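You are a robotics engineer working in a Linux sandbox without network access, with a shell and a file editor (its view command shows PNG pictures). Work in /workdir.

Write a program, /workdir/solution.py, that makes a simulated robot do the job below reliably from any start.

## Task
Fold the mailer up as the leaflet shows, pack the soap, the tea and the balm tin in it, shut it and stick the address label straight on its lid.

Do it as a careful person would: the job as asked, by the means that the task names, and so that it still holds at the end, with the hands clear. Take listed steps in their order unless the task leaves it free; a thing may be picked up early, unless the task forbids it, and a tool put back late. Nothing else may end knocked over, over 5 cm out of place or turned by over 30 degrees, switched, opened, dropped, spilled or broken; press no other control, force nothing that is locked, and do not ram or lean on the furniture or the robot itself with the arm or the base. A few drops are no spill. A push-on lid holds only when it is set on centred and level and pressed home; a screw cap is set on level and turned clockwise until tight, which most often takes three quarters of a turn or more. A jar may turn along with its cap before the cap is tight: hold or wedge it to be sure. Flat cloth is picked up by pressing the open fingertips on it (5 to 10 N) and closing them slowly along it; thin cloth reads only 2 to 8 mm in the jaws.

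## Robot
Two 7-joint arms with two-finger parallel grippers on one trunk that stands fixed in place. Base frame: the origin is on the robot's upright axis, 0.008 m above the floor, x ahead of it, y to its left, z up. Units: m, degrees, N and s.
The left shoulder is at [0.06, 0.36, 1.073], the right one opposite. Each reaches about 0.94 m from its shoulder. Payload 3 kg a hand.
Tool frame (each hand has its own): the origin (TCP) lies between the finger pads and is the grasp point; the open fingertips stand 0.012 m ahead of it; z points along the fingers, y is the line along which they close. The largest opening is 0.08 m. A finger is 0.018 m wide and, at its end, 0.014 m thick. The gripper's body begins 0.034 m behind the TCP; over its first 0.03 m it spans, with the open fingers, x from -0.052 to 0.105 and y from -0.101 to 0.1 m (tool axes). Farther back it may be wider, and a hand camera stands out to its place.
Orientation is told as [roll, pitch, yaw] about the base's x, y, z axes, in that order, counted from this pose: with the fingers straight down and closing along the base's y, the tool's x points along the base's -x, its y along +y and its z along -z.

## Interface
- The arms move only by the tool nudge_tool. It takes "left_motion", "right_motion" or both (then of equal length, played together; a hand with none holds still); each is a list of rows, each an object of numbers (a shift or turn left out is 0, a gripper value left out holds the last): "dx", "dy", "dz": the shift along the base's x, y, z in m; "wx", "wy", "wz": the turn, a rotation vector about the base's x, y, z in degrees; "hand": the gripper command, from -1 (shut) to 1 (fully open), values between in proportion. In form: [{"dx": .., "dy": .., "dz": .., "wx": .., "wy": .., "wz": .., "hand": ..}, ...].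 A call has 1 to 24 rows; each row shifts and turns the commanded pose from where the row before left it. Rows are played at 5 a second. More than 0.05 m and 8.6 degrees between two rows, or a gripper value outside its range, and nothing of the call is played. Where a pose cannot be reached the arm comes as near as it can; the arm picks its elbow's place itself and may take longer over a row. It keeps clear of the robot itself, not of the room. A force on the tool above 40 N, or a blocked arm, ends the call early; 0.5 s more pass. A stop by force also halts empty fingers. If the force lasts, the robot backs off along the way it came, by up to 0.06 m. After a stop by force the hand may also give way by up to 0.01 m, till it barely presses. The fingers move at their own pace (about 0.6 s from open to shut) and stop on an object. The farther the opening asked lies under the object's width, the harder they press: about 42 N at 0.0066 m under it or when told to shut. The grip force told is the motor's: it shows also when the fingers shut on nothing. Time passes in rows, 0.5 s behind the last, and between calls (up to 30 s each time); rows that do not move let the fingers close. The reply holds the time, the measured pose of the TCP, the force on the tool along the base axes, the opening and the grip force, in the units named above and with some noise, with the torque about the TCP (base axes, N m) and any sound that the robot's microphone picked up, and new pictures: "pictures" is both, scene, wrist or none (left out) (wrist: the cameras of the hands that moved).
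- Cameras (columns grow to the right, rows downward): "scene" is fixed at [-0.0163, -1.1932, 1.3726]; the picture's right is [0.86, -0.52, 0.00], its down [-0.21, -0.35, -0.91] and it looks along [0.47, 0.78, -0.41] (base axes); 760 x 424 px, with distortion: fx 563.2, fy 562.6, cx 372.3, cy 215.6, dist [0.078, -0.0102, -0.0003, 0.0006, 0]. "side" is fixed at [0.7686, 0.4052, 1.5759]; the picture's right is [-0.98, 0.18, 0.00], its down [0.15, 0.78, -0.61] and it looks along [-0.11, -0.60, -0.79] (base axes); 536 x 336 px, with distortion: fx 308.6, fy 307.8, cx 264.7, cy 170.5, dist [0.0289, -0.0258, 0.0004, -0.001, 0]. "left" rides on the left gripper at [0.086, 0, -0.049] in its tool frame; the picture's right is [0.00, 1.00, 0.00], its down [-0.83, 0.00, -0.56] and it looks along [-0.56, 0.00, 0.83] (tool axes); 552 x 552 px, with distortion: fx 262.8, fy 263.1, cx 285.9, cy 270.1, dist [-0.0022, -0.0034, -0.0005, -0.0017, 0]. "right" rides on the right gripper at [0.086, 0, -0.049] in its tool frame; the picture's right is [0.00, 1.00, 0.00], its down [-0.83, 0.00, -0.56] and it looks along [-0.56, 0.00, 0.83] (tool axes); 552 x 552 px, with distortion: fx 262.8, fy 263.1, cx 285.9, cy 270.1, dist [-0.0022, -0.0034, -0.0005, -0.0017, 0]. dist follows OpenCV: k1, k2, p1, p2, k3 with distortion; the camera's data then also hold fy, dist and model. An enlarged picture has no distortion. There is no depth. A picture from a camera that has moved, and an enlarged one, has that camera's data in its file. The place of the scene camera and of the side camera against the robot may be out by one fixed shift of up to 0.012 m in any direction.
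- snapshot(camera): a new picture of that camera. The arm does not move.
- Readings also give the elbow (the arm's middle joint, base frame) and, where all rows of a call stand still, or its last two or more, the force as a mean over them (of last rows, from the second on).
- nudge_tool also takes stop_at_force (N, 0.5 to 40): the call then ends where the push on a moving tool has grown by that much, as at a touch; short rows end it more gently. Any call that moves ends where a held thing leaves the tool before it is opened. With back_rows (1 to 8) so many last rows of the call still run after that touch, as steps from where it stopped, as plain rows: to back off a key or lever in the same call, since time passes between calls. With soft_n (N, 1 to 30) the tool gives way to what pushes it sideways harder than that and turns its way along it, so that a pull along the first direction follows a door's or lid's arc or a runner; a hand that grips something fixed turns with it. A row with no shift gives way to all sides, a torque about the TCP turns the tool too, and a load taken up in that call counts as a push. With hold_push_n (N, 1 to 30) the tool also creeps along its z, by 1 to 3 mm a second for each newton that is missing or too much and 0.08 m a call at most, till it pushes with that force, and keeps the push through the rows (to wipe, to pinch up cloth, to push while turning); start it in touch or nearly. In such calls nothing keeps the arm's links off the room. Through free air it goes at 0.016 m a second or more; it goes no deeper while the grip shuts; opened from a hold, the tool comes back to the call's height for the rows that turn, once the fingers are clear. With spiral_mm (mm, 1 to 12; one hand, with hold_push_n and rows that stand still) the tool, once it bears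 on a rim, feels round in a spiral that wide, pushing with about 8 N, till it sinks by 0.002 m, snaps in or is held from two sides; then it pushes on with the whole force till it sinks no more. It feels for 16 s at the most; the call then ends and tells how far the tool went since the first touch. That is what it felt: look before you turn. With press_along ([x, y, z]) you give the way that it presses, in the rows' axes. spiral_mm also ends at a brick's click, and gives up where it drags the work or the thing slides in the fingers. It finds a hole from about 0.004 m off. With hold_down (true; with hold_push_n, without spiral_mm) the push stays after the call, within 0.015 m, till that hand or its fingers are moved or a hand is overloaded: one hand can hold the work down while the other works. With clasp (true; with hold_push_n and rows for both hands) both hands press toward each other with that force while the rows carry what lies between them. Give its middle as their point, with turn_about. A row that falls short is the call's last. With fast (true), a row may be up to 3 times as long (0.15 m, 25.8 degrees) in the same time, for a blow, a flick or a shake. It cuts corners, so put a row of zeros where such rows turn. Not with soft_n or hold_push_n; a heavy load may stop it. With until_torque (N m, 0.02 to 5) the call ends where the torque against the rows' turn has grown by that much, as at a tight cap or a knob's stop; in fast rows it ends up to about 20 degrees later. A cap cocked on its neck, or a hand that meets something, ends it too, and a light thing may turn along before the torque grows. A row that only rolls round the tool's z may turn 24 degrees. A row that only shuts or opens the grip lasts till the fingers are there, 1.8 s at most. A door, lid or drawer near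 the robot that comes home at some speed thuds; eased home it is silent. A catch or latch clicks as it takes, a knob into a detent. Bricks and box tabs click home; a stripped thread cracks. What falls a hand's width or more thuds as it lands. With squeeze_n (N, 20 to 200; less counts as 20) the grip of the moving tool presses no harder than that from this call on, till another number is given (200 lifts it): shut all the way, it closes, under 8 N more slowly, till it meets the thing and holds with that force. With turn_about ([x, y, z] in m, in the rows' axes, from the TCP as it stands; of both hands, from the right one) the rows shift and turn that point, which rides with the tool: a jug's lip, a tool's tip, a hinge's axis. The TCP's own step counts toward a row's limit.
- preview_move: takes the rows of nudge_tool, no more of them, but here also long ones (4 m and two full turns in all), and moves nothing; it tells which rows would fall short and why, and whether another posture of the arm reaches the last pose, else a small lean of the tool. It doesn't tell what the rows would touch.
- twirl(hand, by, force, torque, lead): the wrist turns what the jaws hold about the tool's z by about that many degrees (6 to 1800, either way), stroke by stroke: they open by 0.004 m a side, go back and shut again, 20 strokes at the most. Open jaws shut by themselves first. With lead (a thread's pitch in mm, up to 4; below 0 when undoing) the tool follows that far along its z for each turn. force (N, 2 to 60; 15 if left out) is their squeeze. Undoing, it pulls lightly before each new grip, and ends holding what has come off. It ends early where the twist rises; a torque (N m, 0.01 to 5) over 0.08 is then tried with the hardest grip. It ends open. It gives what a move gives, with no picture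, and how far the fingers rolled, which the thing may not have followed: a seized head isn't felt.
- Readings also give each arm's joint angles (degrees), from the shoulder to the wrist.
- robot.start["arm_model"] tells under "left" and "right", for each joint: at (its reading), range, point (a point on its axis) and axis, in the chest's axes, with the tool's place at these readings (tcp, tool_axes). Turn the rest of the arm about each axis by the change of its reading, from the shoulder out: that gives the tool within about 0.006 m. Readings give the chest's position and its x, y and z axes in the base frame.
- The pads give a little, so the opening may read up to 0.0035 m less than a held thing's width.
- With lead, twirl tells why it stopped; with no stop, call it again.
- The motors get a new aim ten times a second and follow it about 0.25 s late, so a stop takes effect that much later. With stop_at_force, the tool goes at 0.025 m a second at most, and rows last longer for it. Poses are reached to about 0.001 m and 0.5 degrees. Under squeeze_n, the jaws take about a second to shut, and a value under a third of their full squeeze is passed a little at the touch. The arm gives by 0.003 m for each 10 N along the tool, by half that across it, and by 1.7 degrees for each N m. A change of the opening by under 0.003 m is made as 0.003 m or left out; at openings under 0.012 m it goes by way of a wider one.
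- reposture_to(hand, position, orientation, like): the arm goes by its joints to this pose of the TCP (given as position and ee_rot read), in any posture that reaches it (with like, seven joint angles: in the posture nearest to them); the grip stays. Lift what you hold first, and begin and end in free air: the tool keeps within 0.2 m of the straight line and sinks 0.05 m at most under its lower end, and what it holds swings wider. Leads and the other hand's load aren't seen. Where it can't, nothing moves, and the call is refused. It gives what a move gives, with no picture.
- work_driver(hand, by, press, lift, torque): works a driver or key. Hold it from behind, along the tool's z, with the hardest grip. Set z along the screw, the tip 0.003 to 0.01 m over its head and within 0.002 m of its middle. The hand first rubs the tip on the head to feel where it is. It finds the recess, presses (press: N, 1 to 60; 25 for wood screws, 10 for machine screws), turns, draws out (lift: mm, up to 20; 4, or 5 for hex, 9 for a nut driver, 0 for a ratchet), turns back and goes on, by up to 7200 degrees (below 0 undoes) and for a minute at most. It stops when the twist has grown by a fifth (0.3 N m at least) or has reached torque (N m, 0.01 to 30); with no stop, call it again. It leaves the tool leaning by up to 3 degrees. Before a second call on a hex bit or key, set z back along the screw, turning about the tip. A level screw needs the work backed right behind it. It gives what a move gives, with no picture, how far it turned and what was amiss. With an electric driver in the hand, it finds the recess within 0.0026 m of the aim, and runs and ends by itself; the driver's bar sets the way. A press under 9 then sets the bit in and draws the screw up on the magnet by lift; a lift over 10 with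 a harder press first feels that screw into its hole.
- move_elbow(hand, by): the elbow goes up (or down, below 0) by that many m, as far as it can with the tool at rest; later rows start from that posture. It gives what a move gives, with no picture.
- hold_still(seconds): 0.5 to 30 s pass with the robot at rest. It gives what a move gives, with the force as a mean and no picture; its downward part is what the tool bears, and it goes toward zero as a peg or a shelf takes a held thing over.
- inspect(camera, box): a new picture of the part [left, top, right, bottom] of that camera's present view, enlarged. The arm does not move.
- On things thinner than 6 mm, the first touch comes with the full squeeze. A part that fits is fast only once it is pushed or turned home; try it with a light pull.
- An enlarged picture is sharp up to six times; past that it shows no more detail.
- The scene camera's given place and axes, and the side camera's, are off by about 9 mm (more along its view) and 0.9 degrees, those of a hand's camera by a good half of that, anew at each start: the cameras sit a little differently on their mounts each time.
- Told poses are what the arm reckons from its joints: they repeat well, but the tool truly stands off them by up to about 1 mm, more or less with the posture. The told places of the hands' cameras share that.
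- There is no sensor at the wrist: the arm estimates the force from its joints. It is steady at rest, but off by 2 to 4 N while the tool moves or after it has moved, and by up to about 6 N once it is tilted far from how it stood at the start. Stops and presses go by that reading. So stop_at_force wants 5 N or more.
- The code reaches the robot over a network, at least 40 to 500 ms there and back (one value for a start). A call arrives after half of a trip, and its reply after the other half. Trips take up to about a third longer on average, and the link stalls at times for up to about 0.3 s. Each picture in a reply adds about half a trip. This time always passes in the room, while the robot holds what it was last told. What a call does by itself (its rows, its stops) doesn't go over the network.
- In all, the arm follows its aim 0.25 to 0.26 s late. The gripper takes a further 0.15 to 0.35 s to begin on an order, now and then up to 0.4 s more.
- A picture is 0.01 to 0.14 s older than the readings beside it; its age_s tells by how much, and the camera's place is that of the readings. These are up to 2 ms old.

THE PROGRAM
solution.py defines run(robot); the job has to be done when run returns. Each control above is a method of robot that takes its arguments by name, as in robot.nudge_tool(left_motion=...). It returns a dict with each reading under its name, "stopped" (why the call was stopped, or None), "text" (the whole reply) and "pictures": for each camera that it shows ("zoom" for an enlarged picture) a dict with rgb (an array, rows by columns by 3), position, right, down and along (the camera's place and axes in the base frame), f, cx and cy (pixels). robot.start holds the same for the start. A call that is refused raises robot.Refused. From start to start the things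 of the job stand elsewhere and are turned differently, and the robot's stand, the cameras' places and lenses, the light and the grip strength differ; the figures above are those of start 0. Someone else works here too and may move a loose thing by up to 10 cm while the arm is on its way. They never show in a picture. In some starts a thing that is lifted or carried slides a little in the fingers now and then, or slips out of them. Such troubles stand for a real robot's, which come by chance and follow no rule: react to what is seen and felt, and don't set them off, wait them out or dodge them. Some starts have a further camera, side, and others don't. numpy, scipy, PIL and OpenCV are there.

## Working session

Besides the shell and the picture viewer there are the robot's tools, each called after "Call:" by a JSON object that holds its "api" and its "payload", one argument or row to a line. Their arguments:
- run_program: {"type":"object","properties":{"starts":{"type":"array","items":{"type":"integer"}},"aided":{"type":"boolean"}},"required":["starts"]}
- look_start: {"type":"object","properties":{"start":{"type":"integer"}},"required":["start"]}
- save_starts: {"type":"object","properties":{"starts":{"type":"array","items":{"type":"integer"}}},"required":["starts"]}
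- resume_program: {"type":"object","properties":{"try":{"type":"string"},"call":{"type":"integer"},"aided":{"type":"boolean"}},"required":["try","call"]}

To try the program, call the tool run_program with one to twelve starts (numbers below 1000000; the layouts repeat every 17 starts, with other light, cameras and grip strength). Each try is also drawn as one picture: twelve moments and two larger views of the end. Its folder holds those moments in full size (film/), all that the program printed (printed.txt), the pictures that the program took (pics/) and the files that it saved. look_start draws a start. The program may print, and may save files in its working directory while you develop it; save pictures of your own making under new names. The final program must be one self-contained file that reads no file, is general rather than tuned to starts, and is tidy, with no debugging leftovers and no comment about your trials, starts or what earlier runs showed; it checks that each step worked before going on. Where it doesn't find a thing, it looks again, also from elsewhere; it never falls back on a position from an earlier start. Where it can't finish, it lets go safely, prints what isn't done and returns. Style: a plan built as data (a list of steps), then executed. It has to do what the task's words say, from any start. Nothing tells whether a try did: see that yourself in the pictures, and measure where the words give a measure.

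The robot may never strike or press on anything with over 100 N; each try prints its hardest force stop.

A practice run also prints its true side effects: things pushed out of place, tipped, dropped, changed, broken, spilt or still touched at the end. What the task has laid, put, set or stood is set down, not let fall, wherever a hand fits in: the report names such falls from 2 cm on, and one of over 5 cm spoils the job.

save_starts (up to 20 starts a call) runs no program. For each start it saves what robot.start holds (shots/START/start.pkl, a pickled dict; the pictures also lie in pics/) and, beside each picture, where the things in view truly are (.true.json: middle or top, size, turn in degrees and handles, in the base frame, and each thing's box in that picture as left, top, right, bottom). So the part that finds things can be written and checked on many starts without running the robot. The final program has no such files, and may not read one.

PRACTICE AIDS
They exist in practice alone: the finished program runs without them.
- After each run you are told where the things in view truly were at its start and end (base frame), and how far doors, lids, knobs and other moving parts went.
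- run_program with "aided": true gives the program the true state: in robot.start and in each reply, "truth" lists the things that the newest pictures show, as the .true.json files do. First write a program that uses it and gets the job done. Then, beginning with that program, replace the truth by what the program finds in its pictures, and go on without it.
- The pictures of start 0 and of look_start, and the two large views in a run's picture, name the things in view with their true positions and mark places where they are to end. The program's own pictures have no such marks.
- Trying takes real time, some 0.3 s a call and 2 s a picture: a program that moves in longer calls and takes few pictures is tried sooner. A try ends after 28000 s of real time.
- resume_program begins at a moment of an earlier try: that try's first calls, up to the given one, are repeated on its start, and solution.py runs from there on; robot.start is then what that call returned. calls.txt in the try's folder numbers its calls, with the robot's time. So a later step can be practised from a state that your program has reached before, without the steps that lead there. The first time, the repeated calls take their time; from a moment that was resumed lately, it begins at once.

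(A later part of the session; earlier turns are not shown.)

```bash
cd /workdir && ls && cat mk.sh && cat dev/core.py
```

```text
__pycache__
dev
mk.sh
pics
runs
shots
solution.py
start0
tools
#!/bin/bash
# experiment: core + steps + helpers + stdin
cd /workdir; cat dev/core.py dev/steps.py dev/dbg.py - > solution.py; python3 -m py_compile solution.py
import re
from collections import namedtuple

import cv2
import numpy as np
from scipy.optimize import least_squares
from scipy.spatial.transform import Rotation

HANDS = ('left', 'right')
OTHER = {'left': 'right', 'right': 'left'}
DOWNWARD = np.diag([-1.0, 1.0, -1.0])
UP = np.array([0.0, 0.0, 1.0])
TIP = 12.3
TWIST_RANGE = {'left': (-250.0, 110.0), 'right': (-110.0, 250.0)}
USUAL_POSTURE = (-45.0, 32.0, 68.0, 130.0, -25.0, 58.0, 55.0)

Pose = namedtuple('Pose', 'p R gap')


class Trouble(Exception):
    """A step did not come off."""


def sin(degrees):
    return np.sin(np.radians(degrees))


def cos(degrees):
    return np.cos(np.radians(degrees))


def wrap(degrees, period=360.0):
    return (degrees + period / 2) % period - period / 2


def heading(vector):
    return float(np.degrees(np.arctan2(vector[1], vector[0])))


def unit(vector):
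    vector = np.asarray(vector, float)
    return vector / np.linalg.norm(vector)


def turn(rotation_vector):
    return Rotation.from_rotvec(rotation_vector, degrees=True).as_matrix()


def spin(degrees):
    return turn(UP * degrees)


def turn_between(start, end):
    return Rotation.from_matrix(end @ start.T).as_rotvec(degrees=True)


def axes_from(z, x):
    z = unit(z)
    x = unit(np.asarray(x, float) - z * np.dot(z, x))
    return np.column_stack([x, np.cross(z, x), z])


def leaning(towards_x=0.0, towards_y=0.0):
    """Where the fingers point when the wrist leans that many degrees towards +x and +y."""
    return unit([-np.tan(np.radians(towards_x)), -np.tan(np.radians(towards_y)), -1.0])


def raised(pose, height):
    return pose._replace(p=pose.p + UP * height)


def drawn_back(pose, distance):
    return pose._replace(p=pose.p - pose.R[:, 2] * distance)


def between(start, end, part):
    return Pose(start.p + (end.p - start.p) * part, turn(turn_between(start.R, end.R) * part) @ start.R, end.gap)


class Frame:
    """An origin and three axes in the base frame; the axes may be mirrored."""

    def __init__(self, origin, axes):
        self.origin, self.axes = np.asarray(origin, float), np.asarray(axes, float)

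    @property
    def yaw(self):
        return heading(self.axes[:, 0])

    def out(self, points):
        return self.origin + np.asarray(points, float) @ self.axes.T

    def into(self, points):
        return (np.asarray(points, float) - self.origin) @ self.axes

    def sub(self, origin=(0, 0, 0), x=(1, 0, 0), y=(0, 1, 0), z=(0, 0, 1)):
        return Frame(self.out(origin), self.axes @ np.column_stack([x, y, z]))

    def pose(self, point, camera, gap, fingers=(0, 0, -1), at=(0, 0, TIP), side=None):
        """The hand with its point `at` on `point`; `at` counts its y towards `side`."""
        R = axes_from(self.axes @ fingers, self.axes @ camera)
        at = np.array(at, float)
        if side is not None:
            at[1] *= np.sign(R[:, 1] @ (self.axes @ side))
        return Pose(self.out(point) - R @ at, R, gap)


class Arm:
    """The joints of one arm, from the model that the robot tells at the start."""

    def __init__(self, start, hand):
        model, chest = start['arm_model'][hand], np.array(start['chest position']) * 1000
        self.zero, self.range = np.array(model['at']), np.array(model['range'])
        self.points, self.axes = chest + np.array(model['point']) * 1000, np.array(model['axis'])
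        self.tool = Pose(chest + np.array(model['tcp']) * 1000, np.array(model['tool_axes']).T, 0)
        self.outward = 1 if hand == 'left' else -1

    def forward(self, joints):
        """The tool's pose, and a point on the axis and the axis of each joint."""
        R, shift, points, axes = np.eye(3), np.zeros(3), [], []
        for point, axis, swing in zip(self.points, self.axes, turn(self.axes * (joints - self.zero)[:, None])):
            points.append(R @ point + shift)
            axes.append(R @ axis)
            R, shift = R @ swing, shift + R @ (point - swing @ point)
        return Pose(R @ self.tool.p + shift, R @ self.tool.R, 0), np.array(points), np.array(axes)

    def jacobian(self, joints):
        tool, points, axes = self.forward(joints)
        return tool, np.hstack([np.cross(axes, (tool.p - points) / 1000), axes]).T

    def follow(self, joints, pose):
        """The joints after the smallest change that brings the tool to the pose."""
        for _ in range(2):
            tool, J = self.jacobian(joints)
            miss = np.append(np.degrees((pose.p - tool.p) / 1000), turn_between(tool.R, pose.R))
            joints = joints + J.T @ np.linalg.solve(J @ J.T + 1e-4 * np.eye(6), miss)
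        return joints

    def elbow(self, joints):
        """How many degrees the elbow is swung outward from its highest place."""
        shoulder, elbow, wrist = self.forward(joints)[1][[0, 3, 4]]
        out = unit(np.cross(UP, wrist - shoulder))
        return heading([(elbow - shoulder) @ unit(np.cross(wrist - shoulder, out)), (elbow - shoulder) @ out * self.outward])

    def swings(self, joints):
        """Each way of swinging the elbow with the tool at rest, as the postures passed."""
        pose, ways = self.forward(joints)[0], [[joints]]
        for sense in (1, -1):
            way = [joints]
            for _ in range(30):
                free = np.linalg.svd(self.jacobian(way[-1])[1])[2][-1]
                free *= sense * np.sign(self.elbow(way[-1] + free) - self.elbow(way[-1]))
                way = way + [self.follow(way[-1] + 14 * free, pose)]
                if abs(self.elbow(way[-1]) - 35) > 55 or self.room(way[-1]) < min(3, self.room(way[-2])):
                    break
                ways.append(way)
        return ways

    def room(self, joints):
        return np.min([joints - self.range[:, 0], self.range[:, 1] - joints])

    def ease(self, joints, poses):
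        """How well, in degrees, the arm keeps off a straight wrist, an upright shoulder and its stops along the poses."""
        ease = 90.0
        for pose in poses:
            joints = self.follow(joints, pose)
            ease = min(ease, joints[5], 1.5 * joints[1], 2 * self.room(joints), 70 - abs(self.elbow(joints) - 35))
        return ease


class Rig:
    """The two arms, moved by poses in millimetres."""

    def __init__(self, robot):
        self.robot, self.reply = robot, robot.start
        self.aim = {hand: self.measured(hand) for hand in HANDS}
        self.arms = {hand: Arm(robot.start, hand) for hand in HANDS}
        self.heard = ''

    def measured(self, hand):
        R = Rotation.from_euler('xyz', self.reply[hand + '_ee_rot'], degrees=True).as_matrix() @ DOWNWARD
        return Pose(np.array(self.reply[hand + '_position']) * 1000, R, self.gap(hand))

    def gap(self, hand):
        return self.reply[hand + '_gripper_width'] * 1000

    def force(self, hand):
        return np.array(self.reply[hand + '_wrist_force'])

    def joints(self, hand):
        return np.array(self.reply[hand + '_joint angles'])

    def reposture(self, hand, pose, joints):
        angles = Rotation.from_matrix(pose.R @ DOWNWARD).as_euler('xyz', degrees=True)
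        self.reply = self.robot.reposture_to(hand=hand, position=(pose.p / 1000).tolist(), orientation=angles.tolist(), like=joints.tolist())
        self.aim[hand] = pose._replace(gap=self.aim[hand].gap)

    def elbow_out(self, hand):
        """Gives an arm whose fingers point down its usual posture."""
        arm, joints = self.arms[hand], np.array(USUAL_POSTURE)
        for part in np.linspace(0.2, 1, 8):
            joints = arm.follow(joints, between(arm.forward(joints)[0], self.aim[hand], part))
        self.reposture(hand, self.aim[hand], joints)

    def ready_elbow(self, hand, poses):
        """Swings the elbow beforehand where the poses would cramp the arm."""
        arm, joints = self.arms[hand], self.joints(hand)
        if arm.ease(joints, poses) < 28:
            way = max(arm.swings(joints), key=lambda way: min(arm.ease(way[-1], poses), 38) - 0.4 * len(way))
            for joints in way[:0:-2][::-1]:
                self.reposture(hand, self.aim[hand], joints)

    def stations(self, paths, step, swing):
        """The poses of the hands at the end of each row, both hands in step."""
        stations, last = [], {hand: self.aim[hand] for hand in paths}
        for index in range(max(map(len, paths.values()))):
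            goals = {hand: path[min(index, len(path) - 1)] for hand, path in paths.items()}
            count = int(np.ceil(max(max(np.linalg.norm(goal.p - last[hand].p) / step, 1,
                                        np.linalg.norm(turn_between(last[hand].R, goal.R)) / swing)
                                    for hand, goal in goals.items()) - 1e-6))
            stations += [{hand: between(last[hand], goal, (row + 1) / count) for hand, goal in goals.items()}
                         for row in range(count)]
            last = goals
        return stations

    def row_to(self, hand, pose):
        """One row from the present aim to the pose, rounded as the robot rounds it."""
        aim = self.aim[hand]
        shift, twist = np.round(pose.p - aim.p, 1), np.round(turn_between(aim.R, pose.R), 1)
        self.aim[hand] = Pose(aim.p + shift, turn(twist) @ aim.R, pose.gap)
        values = [*(shift / 1000), *twist, np.clip(pose.gap / 40 - 1, -1, 1)]
        return dict(zip(('dx', 'dy', 'dz', 'wx', 'wy', 'wz', 'hand'), map(float, values)))

    def move(self, paths, step=30.0, swing=8.0, snags=0, free=False, **options):
        """Plays the paths; tells whether an asked-for touch ended them.

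        A flap slipping out from between the jaws ends a call but not the move, and so do up to `snags` jolts.
        """
        paths = {hand: [path] if isinstance(path, Pose) else path for hand, path in paths.items()}
        stations = self.stations(paths, step, swing)
        for _ in range(len(stations) // 24 + 8):
            for hand in paths if free else ():
                self.ready_elbow(hand, [station[hand] for station in stations[:24]])
            rows = {hand + '_motion': [self.row_to(hand, station[hand]) for station in stations[:24]] for hand in paths}
            self.reply = self.robot.nudge_tool(**rows, **options)
            self.heard += self.reply['text']
            reason = self.reply['stopped']
            astray = [hand for hand in paths if reason or f'{hand} hand out of reach' in self.reply['text']]
            for hand in astray:
                asked, self.aim[hand] = self.aim[hand], self.measured(hand)._replace(gap=self.aim[hand].gap)
                if not reason and (np.linalg.norm(asked.p - self.aim[hand].p) > 25
                                   or np.linalg.norm(turn_between(asked.R, self.aim[hand].R)) > 15):
                    raise Trouble(f'the {hand} arm cannot reach')
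            played = 24
            if reason:
                row = re.search(r'row (\d+)', reason)
                if 'left the tool' not in reason:
                    if 'stop_at_force' in options:
                        return True
                    snags -= 1
                if snags < 0 or not row:
                    raise Trouble(reason)
                played = min(int(row.group(1)), len(stations)) - 1
            stations = stations[played:]
            if not stations:
                return False
            if astray:
                stations = self.stations({hand: [station[hand] for station in stations] for hand in paths}, step, swing)
        raise Trouble('a move kept being stopped')

    def grip(self, hand, gap, **options):
        self.move({hand: [self.aim[hand]._replace(gap=gap)] * 2}, **options)

    def bear(self, hand, pose, way, lag, reach=6.0):
        """Pushes along `way` from the pose till the arm gives by `lag` (about 2 N a millimetre).

        Tells how far past the pose it met something, or None where it met nothing within `reach`.
        """
        depth = lag
        for _ in range(12):
            self.move({hand: pose._replace(p=pose.p + way * depth)}, step=4)
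            met = (self.measured(hand).p - pose.p) @ way
            if abs(depth - met - lag) < 0.6:
                return met
            if met > reach:
                break
            depth = met + lag
        return None

    @staticmethod
    def way_over(hand, start, goal, height):
        """Up to the height, across with the wrist turning inside its range, and down."""
        parts = []
        for pose in (start, goal):
            axis = np.cross(-UP, pose.R[:, 2])
            tilt = axis / max(np.linalg.norm(axis), 1e-9) * np.degrees(np.arccos(np.clip(-pose.R[2, 2], -1, 1)))
            low = TWIST_RANGE[hand][0]
            parts.append((tilt, (heading(-(turn(-tilt) @ pose.R)[:, 0]) - low) % 360 + low))
        (tilt0, twist0), (tilt1, twist1) = parts
        above = [np.array([*pose.p[:2], max(pose.p[2], height)]) for pose in (start, goal)]
        path = [start._replace(p=above[0])]
        for part in np.linspace(0, 1, int(abs(twist1 - twist0) // 60) + 2)[1:]:
            R = turn(tilt0 + (tilt1 - tilt0) * part) @ spin(twist0 + (twist1 - twist0) * part) @ DOWNWARD
            path.append(Pose(above[0] + (above[1] - above[0]) * part, R, goal.gap))
        return path + [goal]

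    def travel(self, hand, goal, height, ahead=()):
        self.move({hand: self.way_over(hand, self.aim[hand], goal, height)}, free=True)
        self.ready_elbow(hand, [station[hand] for station in self.stations({hand: [goal, *ahead]}, 40, 12)])
```

```bash
cd /workdir && cat dev/steps.py
```

```text
def press_on(rig, hand, pose, depth=9.0):
    """Sets the fingertips on the board and presses it to the table."""
    rig.move({hand: raised(pose, 7)})
    if rig.bear(hand, pose, -UP, depth) is None:
        raise Trouble('nothing to hold down was felt')


def prise_up(rig, hand, edge, reach, top, camera=(0, -1, 0), gap=60, bite=5.5):
    """Lifts a flat flap by the friction of one pad on its cut edge; `edge` has x pointing away from the flap."""
    def pad(out, height, lean):
        return edge.pose((out, 0, height), camera, gap, leaning(lean), (0, gap / 2, TIP), side=(1, 0, 0))

    start = pad(8, 0, 3.5)
    rig.travel(hand, raised(start, 8), edge.origin[2] + 130)
    floor = -rig.bear(hand, start, -UP, 2.5) - 0.5
    met = rig.bear(hand, pad(0, floor, 3.5), -edge.axes[:, 0], bite - 1)
    rep(f'in {floor:.1f} {met}')
    heights = np.linspace(0, 1, 9)[1:] ** 1.4 * top
    rig.move({hand: [pad(np.sqrt((reach - bite - met) ** 2 - height ** 2) - reach, floor + height, min(25, 3.5 + 0.4 * height))
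                     for height in heights]})
    rep(f'up')
    rig.move({hand: [pad(np.sqrt((reach - bite) ** 2 - height ** 2) - reach, floor + height, min(25, 3.5 + 0.4 * height))
                     for height in heights[:2:-1]] + [pad(10, top * 0.3, 15)]})
    rep('off')


def flat_hold(M, u, v, lean):
    return M.pose((u, v, 3), (0, np.sign(lean), 0), 60, leaning(0, lean), (9, 0, TIP))


def fold_front(rig, M, A, B):
    zt = M.origin[2]
    rig.travel(A, raised(flat_hold(M, 0, 75, 25), 30), zt + 150)
    press_on(rig, A, flat_hold(M, 0, 75, 25), 10)
    prise_up(rig, B, M.sub((22, -106.6, 0), (0, -1, 0), (1, 0, 0)), 155, 90)
    H = M.sub((0, -52.5, 1.5), (0, -1, 0), (1, 0, 0))

    def tip(out, height):
        return H.pose((out, 22, height), (1, 0, 0), 50, leaning(29), (-8.5, 0, TIP))

    def push(angle):
        return tip(42 * cos(angle) + 1.5 * sin(angle), max(9.5, 42 * sin(angle) - 1.5 * cos(angle)))

    rig.travel(B, tip(75, 12), zt + 100)
    rig.move({B: tip(48, 9.5)})
    rig.move({A: [raised(rig.aim[A], 35), raised(flat_hold(M, -22, 10, 25), 25)]}, step=10)
    press_on(rig, A, flat_hold(M, -22, 10, 25), 10)
    rig.move({B: [push(angle) for angle in [*range(15, 76, 10), *range(65, 14, -10)]]})
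    rep('F1')
    rig.move({A: [raised(rig.aim[A], 25), raised(flat_hold(M, -22, 28, 28), 15)]}, step=10)
    press_on(rig, A, flat_hold(M, -22, 28, 28), 10)
    rig.move({B: [push(angle) for angle in range(20, 151, 10)]})
    rep('F2')
    rig.move({B: [push(angle) for angle in range(140, 49, -10)]})
    rig.move({hand: raised(rig.aim[hand], 120) for hand in HANDS})
    rep('F')


HALF_OUTLINE = [(0, -96), (12, -106.6), (99, -106.6), (122, -103.5), (147.3, -89), (147.3, -53.5), (216.7, -46), (216.7, 46),
                (147.3, 53.5), (147.3, 89), (122, 103.5), (92.3, 107.3), (121, 128), (137, 153), (137, 185), (86.5, 204),
                (86.5, 236), (80, 251), (65, 257)]
OUTLINE = np.float32(HALF_OUTLINE + [(-u, v) for u, v in HALF_OUTLINE[:0:-1]])


def drag_blank(rig, look, spot, yaw, edge):
    """Slides the flat blank under two fingertips till its middle lies on the spot."""
    for _ in range(12):
        M = look()
        middle = M.out((0, 50, 3))
        shift, angle = np.append(spot - middle[:2], 0), wrap(yaw - M.yaw)
        print('drag', shift, angle)
        if np.linalg.norm(shift) < 12 and abs(angle) < 5:
            return
        sweep = np.clip(angle * 1.3, -70, 70)
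        paths = {}
        for hand, side in zip(HANDS, (1, -1)):
            way = spin(-sweep / 2) @ (0, side, 0)
            radius = max(r for r in range(50, 150, 5) if r == 50 or (
                cv2.pointPolygonTest(OUTLINE, tuple(M.into(middle + way * r)[:2]), True) > 24 and (middle + way * r)[0] > edge + 20))
            paths[hand] = [Frame(middle + shift * 1.1 * part, spin(sweep * (part - 0.5))).pose(
                (0, side * radius, -3), (0, side, 0), 16, leaning(-10, side * 10), (9, 21, TIP), (-1, 0, 0)) for part in np.linspace(0, 1, 9)]
        rig.move({hand: rig.way_over(hand, rig.aim[hand], raised(path[0], 15), M.origin[2] + 70) for hand, path in paths.items()})
        rig.move({hand: path[0] for hand, path in paths.items()}, step=4)
        rig.move(paths, step=12)
        rig.move({hand: raised(path[-1], 30) for hand, path in paths.items()}, step=10)


def fold_back(rig, M, A, B):
    zt = M.origin[2]
    H = M.sub((0, 52.5, 1.5), (0, 1, 0), (1, 0, 0))

    def push(angle, reach, lean, behind=0.0, give=0.0):
        point = (reach * cos(angle) + (1.5 - give) * sin(angle), 0, reach * sin(angle) - (1.5 - give) * cos(angle))
        return H.pose(point, (1, 0, 0), 50, leaning(lean), (-8.5, 0, TIP - behind))

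    def over(angle, firm=1):
        return push(angle, np.interp(angle, (100, 125), (62, 50)), np.interp(angle, (80, 100, 150), (50, 44, 25)),
                    give=firm * np.interp(angle, (100, 135, 150), (2, 7, 13)))

    rig.travel(A, push(6, 230, 30, 14), zt + 150)
    hold = flat_hold(M, 0, -28, -27)
    rig.travel(B, drawn_back(hold, 10), zt + 150)
    press_on(rig, B, hold, 11)
    rep('held', M)
    rig.move({A: [push(angle, 204, np.interp(angle, (10, 40), (30, 46)), 14) for angle in [6, *range(10, 45, 7)]] + [push(angle, 190, 46) for angle in range(50, 100, 7)]})
    rig.move({A: push(99, 62, 44)}, step=15)
    rep('down', M)
    rig.move({A: [over(angle) for angle in range(105, 141, 5)]})
    rep('over', M)
    rig.move({A: [over(angle, 0.3) for angle in range(136, 79, -8)] + [push(35, 110, 40)]}, step=15)
    rep('rest', M)
    rig.move({B: [raised(hold, 5), drawn_back(hold, 100)]}, step=15)


SIDE = {'left': -1, 'right': 1}


def wall_hold(M, side, angle, gap, u=80, lean=10):
    along = np.array([0, -cos(angle), sin(angle)])
    return M.pose((side * u, -52.5, 1.5) + along * 24, (side, 0, 0), gap, -along * cos(lean) - (side * sin(lean), 0, 0), (0, 0, 0))


def take_wall(rig, M, hand, angle=72, u=80):
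    side = SIDE[hand]
    rig.travel(hand, drawn_back(wall_hold(M, side, angle, 40, u), 55), M.origin[2] + 130)
    rig.move({hand: wall_hold(M, side, angle, 40, u)}, step=15)
    rig.grip(hand, 0)
    print('gap', rig.gap(hand), rig.reply[hand + '_finger_force'])


def brace_wall(rig, M, hand, angle=85, u=80):
    rig.move({hand: raised(wall_hold(M, SIDE[hand], angle, 0, u), -6)}, step=3, swing=4)


def leave_wall(rig, M, hand, angle=75, u=80):
    side = SIDE[hand]
    rig.move({hand: wall_hold(M, side, angle, 0, u)}, step=3, swing=4)
    rig.grip(hand, 40)
    rig.move({hand: drawn_back(rig.aim[hand], 70)})


def fold_ear(rig, M, hand, end, wall, first=0):
    E = M.sub((SIDE[hand] * 100, end * 52.5, 1.5), (SIDE[hand], 0, 0), (0, end, 0))

    def push(angle, off=0.0):
        point = (32 * cos(angle) + (1.5 + off) * sin(angle), 30 * cos(wall) / sin(wall) - 32 * sin(angle) + (10.5 + off) * np.clip(3 * cos(angle), -1, 1), 26)
        forward = np.interp(angle, (35, 70, 110, 150), (0, 26, 26, 14)) * (end > 0)
        return E.pose(point, (0, -end, 0), 44, leaning(15, -forward), (0, -36, TIP), (1, 0, 0))

    rig.travel(hand, push(first, 14), M.origin[2] + 85)
    rep('at ear', M)
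    rig.move({hand: [push(angle) for angle in range(first, 61, 10)]})
    rep('60 ' + near(rig.measured(hand), tframe(), lim=2), M)
    rig.move({hand: [push(angle) for angle in range(70, 181, 10)]})
    rep('in', M)
    rig.move({hand: [push(angle) for angle in range(165, 59, -15)]})
    rep('rest', M)


def lift_side(rig, M, hand, wall):
    side, holder = SIDE[hand], OTHER[hand]
    S = M.sub((side * 103.3, 0, 1.5), (side, 0, 0), (0, 1, 0))

    def pad(angle, out=0):
        return S.pose((115.5 * cos(angle) + out, -4, 115.5 * sin(angle)), (0, -1, 0), 36, leaning(25, -8 * min(1, angle / 60)), (0, 18, 0), (1, 0, 0))

    rig.travel(hand, pad(10, 25), M.origin[2] + 80)
    rig.move({holder: [wall_hold(M, -side, wall, 0), raised(wall_hold(M, -side, wall - 6, 0), 24)]}, step=8)
    rep('lifted', M)
    rig.move({hand: pad(10)}, step=10)
    rep('under', M)
    rig.move({holder: wall_hold(M, -side, wall, 0)}, step=8)
    brace_wall(rig, M, holder, 89)
    rep('down', M)
    rig.move({hand: [pad(angle) for angle in range(20, 101, 10)]})
    rep('up', M)
    rig.move({hand: [pad(angle) for angle in range(90, 39, -10)] + [pad(30, 35)]})
    rep('rest', M)


def roll_side(rig, M, hand):
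    side = SIDE[hand]
    S = M.sub((side * 103.3, 0, 1.5), (side, 0, 0), (0, 1, 0))

    def finger(out, height, gap, lean, y):
        return S.pose((out, -8, height), (0, -1, 0), gap, leaning(lean, -np.interp(height, (20, 40), (2, 8))), (0, y, TIP), (1, 0, 0))

    def shove(out, height, gap=20):
        return finger(out, height, gap, 20, -gap / 2 - 14)

    def straddle(out, height, gap, lean):
        return finger(out, height, gap, lean, -gap / 2)

    def pinch(width, lean, height=15):
        return finger(1.5, height, 0, lean, width / 2)

    def st(t): rep(f"{t} {rig.gap(hand):.1f} {rig.reply[hand+'_finger_force']} {fine(*[hand[0].upper()+k for k in 'OTI'])} {apart(rig.measured('left'),rig.measured('right'))[0]}",M)
    rig.travel(hand, shove(125, 45), M.origin[2] + 110)
    rig.move({hand: [shove(100 * cos(a), 100 * sin(a)) for a in range(30, 91, 10)]})
    rig.move({hand: [shove(-40 * sin(a), 58 + 40 * cos(a), 60) for a in (0, 20, 40, 60, 80)] + [straddle(*q) for q in ((-38, 60, 60, 20), (-38, 47, 60, 20), (-34, 35, 60, 15))]}, step=8)
    st('over')
    rig.move({hand: [straddle(*q) for q in ((-34, 35, 44, 15), (-27, 24, 36, 12), (-23, 18, 28, 9))]}, step=5)
    st('down')
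    for width, lean in ((24, 9), (19, 15), (15, 20), (13, 10), (11, 4), (10, 0)):
        rig.move({hand: pinch(width, lean)}, swing=2); st(lean)
    for height in (10, 6):
        rig.move({hand: pinch(10, 0, height)}, step=2); st(f'h{height}')
    print(SPY.n)
    rig.move({hand: pinch(10, 0)}, step=3)
    rig.grip(hand, 40)
    rig.move({hand: [finger(18, 15, 40, 10, 20), finger(30, 85, 40, 10, 20)]}); st('end')


def ear_hold(M, side, angle, gap):
    along, inward = np.array([0, cos(angle), sin(angle)]), np.array([0, -sin(angle), cos(angle)])
    return M.pose((side * 100, 52.5, 1.5) + along * 28 + inward * 30, (0, -1, 0), gap, leaning(0, 60 - angle), (0, 0, 0))


def raise_back(rig, M, hand):
    side = SIDE[hand]
    rig.travel(hand, ear_hold(M, side, 66, 40), M.origin[2] + 90)
    rig.grip(hand, 0)
    rig.move({hand: [ear_hold(M, side, angle, 0) for angle in (75, 85, 92)]})
    rep('pulled', M)
    rig.move({hand: [ear_hold(M, side, angle, 0) for angle in (88, 84, 80)]})
    rig.grip(hand, 40)
    rig.move({hand: raised(rig.aim[hand], 60)})
    rep('raised', M)


def corner_hold(M, side, angle, gap, press=0.0, splay=12):
    v = 52.5 - 22 * sin(angle) + 51 * cos(angle)
    point = (side * (100 + 84 * sin(splay)), v, 1.5 + 22 * cos(angle) + 51 * sin(angle) - press)
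    along = np.array([side * sin(splay), cos(splay), 0])
    return M.pose(point, -along, gap, -along * sin(10) - UP * cos(10), (-44, 0, -40))


def lid_frame(M, angle):
    """On the lid's hinge: y is the lid's outer normal, z runs along the lid; at angle 0 the lid stands upright."""
    return M.sub((0, 53.3, 56.3), (1, 0, 0), (0, cos(angle), sin(angle)), (0, -sin(angle), cos(angle)))


def side_hold(M, hand, gap, v=-15, height=38):
    return M.pose((SIDE[hand] * 100, v, height), (0, -1, 0), gap, leaning(0, -HL))


def take_side(rig, M, hand):
    rig.travel(hand, drawn_back(side_hold(M, hand, 44), 45), M.origin[2] + 130)
    rig.move({hand: side_hold(M, hand, 44)}, step=15)
    rig.grip(hand, 0)
    print('side gap', rig.gap(hand))
    rig.move({hand: raised(rig.aim[hand], -5)}, step=3)


def leave_side(rig, M, hand):
    rig.move({hand: side_hold(M, hand, 0)}, step=3)
    rig.grip(hand, 44)
    away = drawn_back(rig.aim[hand], 45)
    rig.move({hand: [away, away._replace(p=away.p + M.axes[:, 0] * SIDE[hand] * 130)]})


def bend_flap(rig, hand, C, lean, camera, height):
    """Breaks the crease of a flap of the lid. In C the flap starts along z and folds towards -y."""
    def hold(angle, gap):
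        flap = C.sub(y=(0, cos(angle), sin(angle)), z=(0, -sin(angle), cos(angle)))
        return flap.pose((0, 0, 30), (camera, 0, 0), gap, leaning(lean), (0, 0, 0))

    rig.travel(hand, drawn_back(hold(0, 70), 45), height, [hold(0, 0), hold(88, 0)])
    rig.move({hand: hold(0, 70)})
    rig.grip(hand, 0)
    rig.move({hand: [hold(angle, 0) for angle in [*range(8, 89, 8), *range(80, 47, -8)]]})
    rig.grip(hand, 38)
    rig.move({hand: drawn_back(hold(48, 38), 50)}); rep('bent')


def sweep_flap(rig, hand, C, lean, height):
    """Pushes a bent flap past square with one fingertip, the other finger behind the lid."""
    def push(angle):
        point = (0, -34 * sin(angle) + 1.5 * cos(angle), 34 * cos(angle) + 1.5 * sin(angle))
        return C.pose(point, (1, 0, 0), 38, leaning(lean), (9 * np.sign(lean), np.interp(angle, (60, 100), (28, 19)), TIP), (0, -1, 0))

    rig.travel(hand, drawn_back(push(45), 40), height, [push(150)])
    rig.move({hand: [push(angle) for angle in range(45, 109, 9)]}, step=8); rep('swept')


def tuck_frame(M, hand, u, lid=-15):
    return lid_frame(M, lid).sub((SIDE[hand] * u, 0, 101.8), (SIDE[hand], 0, 0))


def fold_wing(rig, M, hand, lid=-15):
    """Pinches a wing flat on the lid, so that it springs back square."""
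    side = SIDE[hand]
    C = lid_frame(M, lid).sub((side * 92.3, 0, 60), (0, 0, 1), (0, 1, 0), (side, 0, 0))

    def pinch(width, gap, height=-29):
        return C.pose((0, 1.5, height), (1, 0, 0), gap, leaning(20), (9, width / 2, TIP), (0, 1, 0))

    bend_flap(rig, hand, C, 52, -1, M.origin[2] + 230)
    sweep_flap(rig, hand, C, 20, M.origin[2] + 230)
    rig.move({hand: [pinch(34, 34, -17), pinch(28, 28, -24), pinch(18, 18), pinch(8, 0)]}, step=4)
    rig.grip(hand, 0); rep(f'flat {rig.gap(hand):.1f}')
    rig.move({hand: [pinch(26, 30), pinch(56, 62), pinch(56, 62, 42)]}, step=8); rep('rest',M)


def tip_lid(rig, M, hand):
    """Bends the tuck flap past square and draws the lid forward by it."""
    def straddle(lid, gap=38, tuck=111):
        slant = max(0, lid * 0.8)
        reach = (38 * cos(slant) - 2) / sin(tuck)
        point = (0, -reach * sin(tuck) + 1.5 * cos(tuck), reach * cos(tuck) + 1.5 * sin(tuck))
        return tuck_frame(M, hand, 10, lid).pose(point, (1, 0, 0), gap, leaning(0, slant), (0, gap / 2, TIP), (0, -1, 0))

    bend_flap(rig, hand, tuck_frame(M, hand, 58), TL, 1, M.origin[2] + 230)
    sweep_flap(rig, hand, tuck_frame(M, hand, 10), 0, M.origin[2] + 230)
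    rig.move({hand: straddle(-12)})
    leave_side(rig, M, OTHER[hand]); rep('alone', M)
    rig.move({hand: [straddle(lid) for lid in range(-3, 43, 5)]}); rep(42, M)
    rig.move({hand: [straddle(42)._replace(gap=gap) for gap in (50, 65, 80, 80)] + [raised(straddle(35), 70)._replace(gap=80)]}, step=6); rep('free', M)


def shut_lid(rig, M):
    def guide(lid, tuck, reach=32):
        point = (-15, -reach * sin(tuck) + 1.5 * cos(tuck), 101.8 + reach * cos(tuck) + 1.5 * sin(tuck))
        return M.pose(M.into(lid_frame(M, lid).out(point)), (-0.3, -1, 0), 20, leaning(-8, -np.clip(lid + tuck - 90, 0, 36)), (-9, 24, TIP), (-1, 0, 0))

    def push(lid, u=0, v=53):
        lean = np.interp(lid, (50, 75), (0, 10))
        depth = 61 - 45 / np.tan(np.radians(lid - lean))
        return M.pose((u, v, 57), (0, 1, 0), 80, leaning(0, -lean), (-9, 0, TIP - depth))

    def st(t): rep(f"{t} {apart(rig.measured('left'),rig.measured('right'))[0]}",M)
    rig.travel('left', guide(22, 25), M.origin[2] + 200, [guide(64, 110)])
    rig.move({'left': [guide(lid, tuck) for lid, tuck in ((26, 57), (36, 65), (48, 71))]}, step=5, swing=4); st('alone')
    rig.travel('right', push(44, 190, 90), M.origin[2] + 140, [push(44), push(80)])
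    rig.move({'right': push(44, 0, 90)}); st('at')
    rig.move({'right': [push(45), push(49)]}, step=8); st('stop')
    for lid, tuck in ((53, 92), (58, 110), (64, 110)):
        rig.move({'left': guide(lid, tuck), 'right': push(lid + 1)}, step=5, swing=4); st(lid)
    rig.move({'left': guide(73, 108, 18), 'right': push(76)}, step=3); st(73)
    rig.move({'left': [guide(73, 60, 30), drawn_back(guide(73, 60, 30), 30)]}); st('off')
    rig.move({'right': push(81)}, step=3); st(81)
    rig.move({'right': [push(50, 0, 60), push(44, 0, 110), push(44, 190, 110)]}); st('away')
    top = M.pose((0, -38, 57.8), (0, -1, 0), 60, leaning(0, -8), (9, 0, TIP))
    rig.move({'left': raised(top, 45)})
    rig.move({'left': raised(top, -8)}, step=5); st('home')
    rig.move({'left': raised(top, 45)}, step=5); st('up')
TL,HL=10,30


def label_hold(F, back, height, pitch, gap, camera=1):
    return F.pose((0, -back, height), (camera, 0, 0), gap, (0, cos(pitch), -sin(pitch)))


def take_label(rig, L, camera=1):
    hold = label_hold(L, 31, 0, 33, 30, camera)
    rig.travel('right', label_hold(L, 70, 0, 33, 30, camera), L.origin[2] + 110, [hold, raised(hold, 90)])
    rig.move({'right': hold}, step=8); shot('at',c=(0,0,0),half=130,cam='side',M=L)
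    rig.grip('right', 0); print(rig.gap('right'), SPY.T['address label']); shot('shut',cam='right')
    for a in (20,40,60):
        rig.move({'right': label_hold(L, 31-a*.3, a, 33, 0, camera)}, step=5); print(rig.force('right')); shot(a,c=(0,0,30),half=130,cam='side',M=L)
    rig.move({'right': label_hold(L, 13, 110, 33, 0, camera)}, step=8); shot('up',c=(0,0,80),half=130,cam='side',M=L); shot('up',cam='right')
    print(SPY.T['address label'], rig.measured('right').p)


def lay_label(rig, M, camera=1):
    L = M.sub((0, 2.4, 57))
    def st(t):
        shot(t,c=(0,0,20),half=130,M=L); x=SPY.T['address label']; print(t,L.into(np.array(x['centre'])*1000),x['yaw']-L.yaw,x['tilt'],np.array(x['foot_top_z'])*1000-L.origin[2],rig.force('right'),fine('Lid'))
    def hold(back, height, gap=0):
        return label_hold(L, back, height, 43, gap, camera)
    rig.travel('right', hold(8, 70), L.origin[2] + 140, [hold(28, 14)]); st('over')
    rig.move({'right': [hold(8, 54), hold(11, 50)]}, step=3); st('touch')
    rig.move({'right': [hold(19, 40), hold(24, 30), hold(27.5, 20), hold(29, 15)]}, step=3); st('laid'); print(SPY.n)
    def dab(v, gap, lean=0):
        return L.pose((0, v, 0), (0, 1, 0), gap, leaning(0, lean), (9 * np.sign(lean), 0, TIP))
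    rig.travel('left', drawn_back(dab(34, 20, 26), 30), L.origin[2] + 120, [dab(-34, 20)])
    rig.move({'left': [raised(dab(34, 20, 26), 4), raised(dab(34, 20, 26), -8)]}, step=5); st(f"pressed {apart(rig.measured('left'),rig.measured('right'))}"); print(SPY.n)
    opened = [hold(29 - gap / 2 * sin(43), 15 + gap / 2 * cos(43), gap) for gap in (16, 16, 16, 16)]
    rig.move({'right': opened})
    for b in (30,36,44):
        rig.move({'right': hold(b, 19, 16)}, step=2); st(b)
    rig.move({'right': [hold(70, 19, 16), hold(150, 90, 16)]}, step=8); st('out')
    rig.move({'left': raised(rig.aim['left'], 25)})
    rig.move({'left': [raised(dab(v, gap), h) for gap in (4, 30) for v in (33, 16, 0, -16, -33) for h in (12, -5, -5, 12)]}, step=6)
    rig.move({'left': raised(rig.aim['left'], 100)}); st('done')
```

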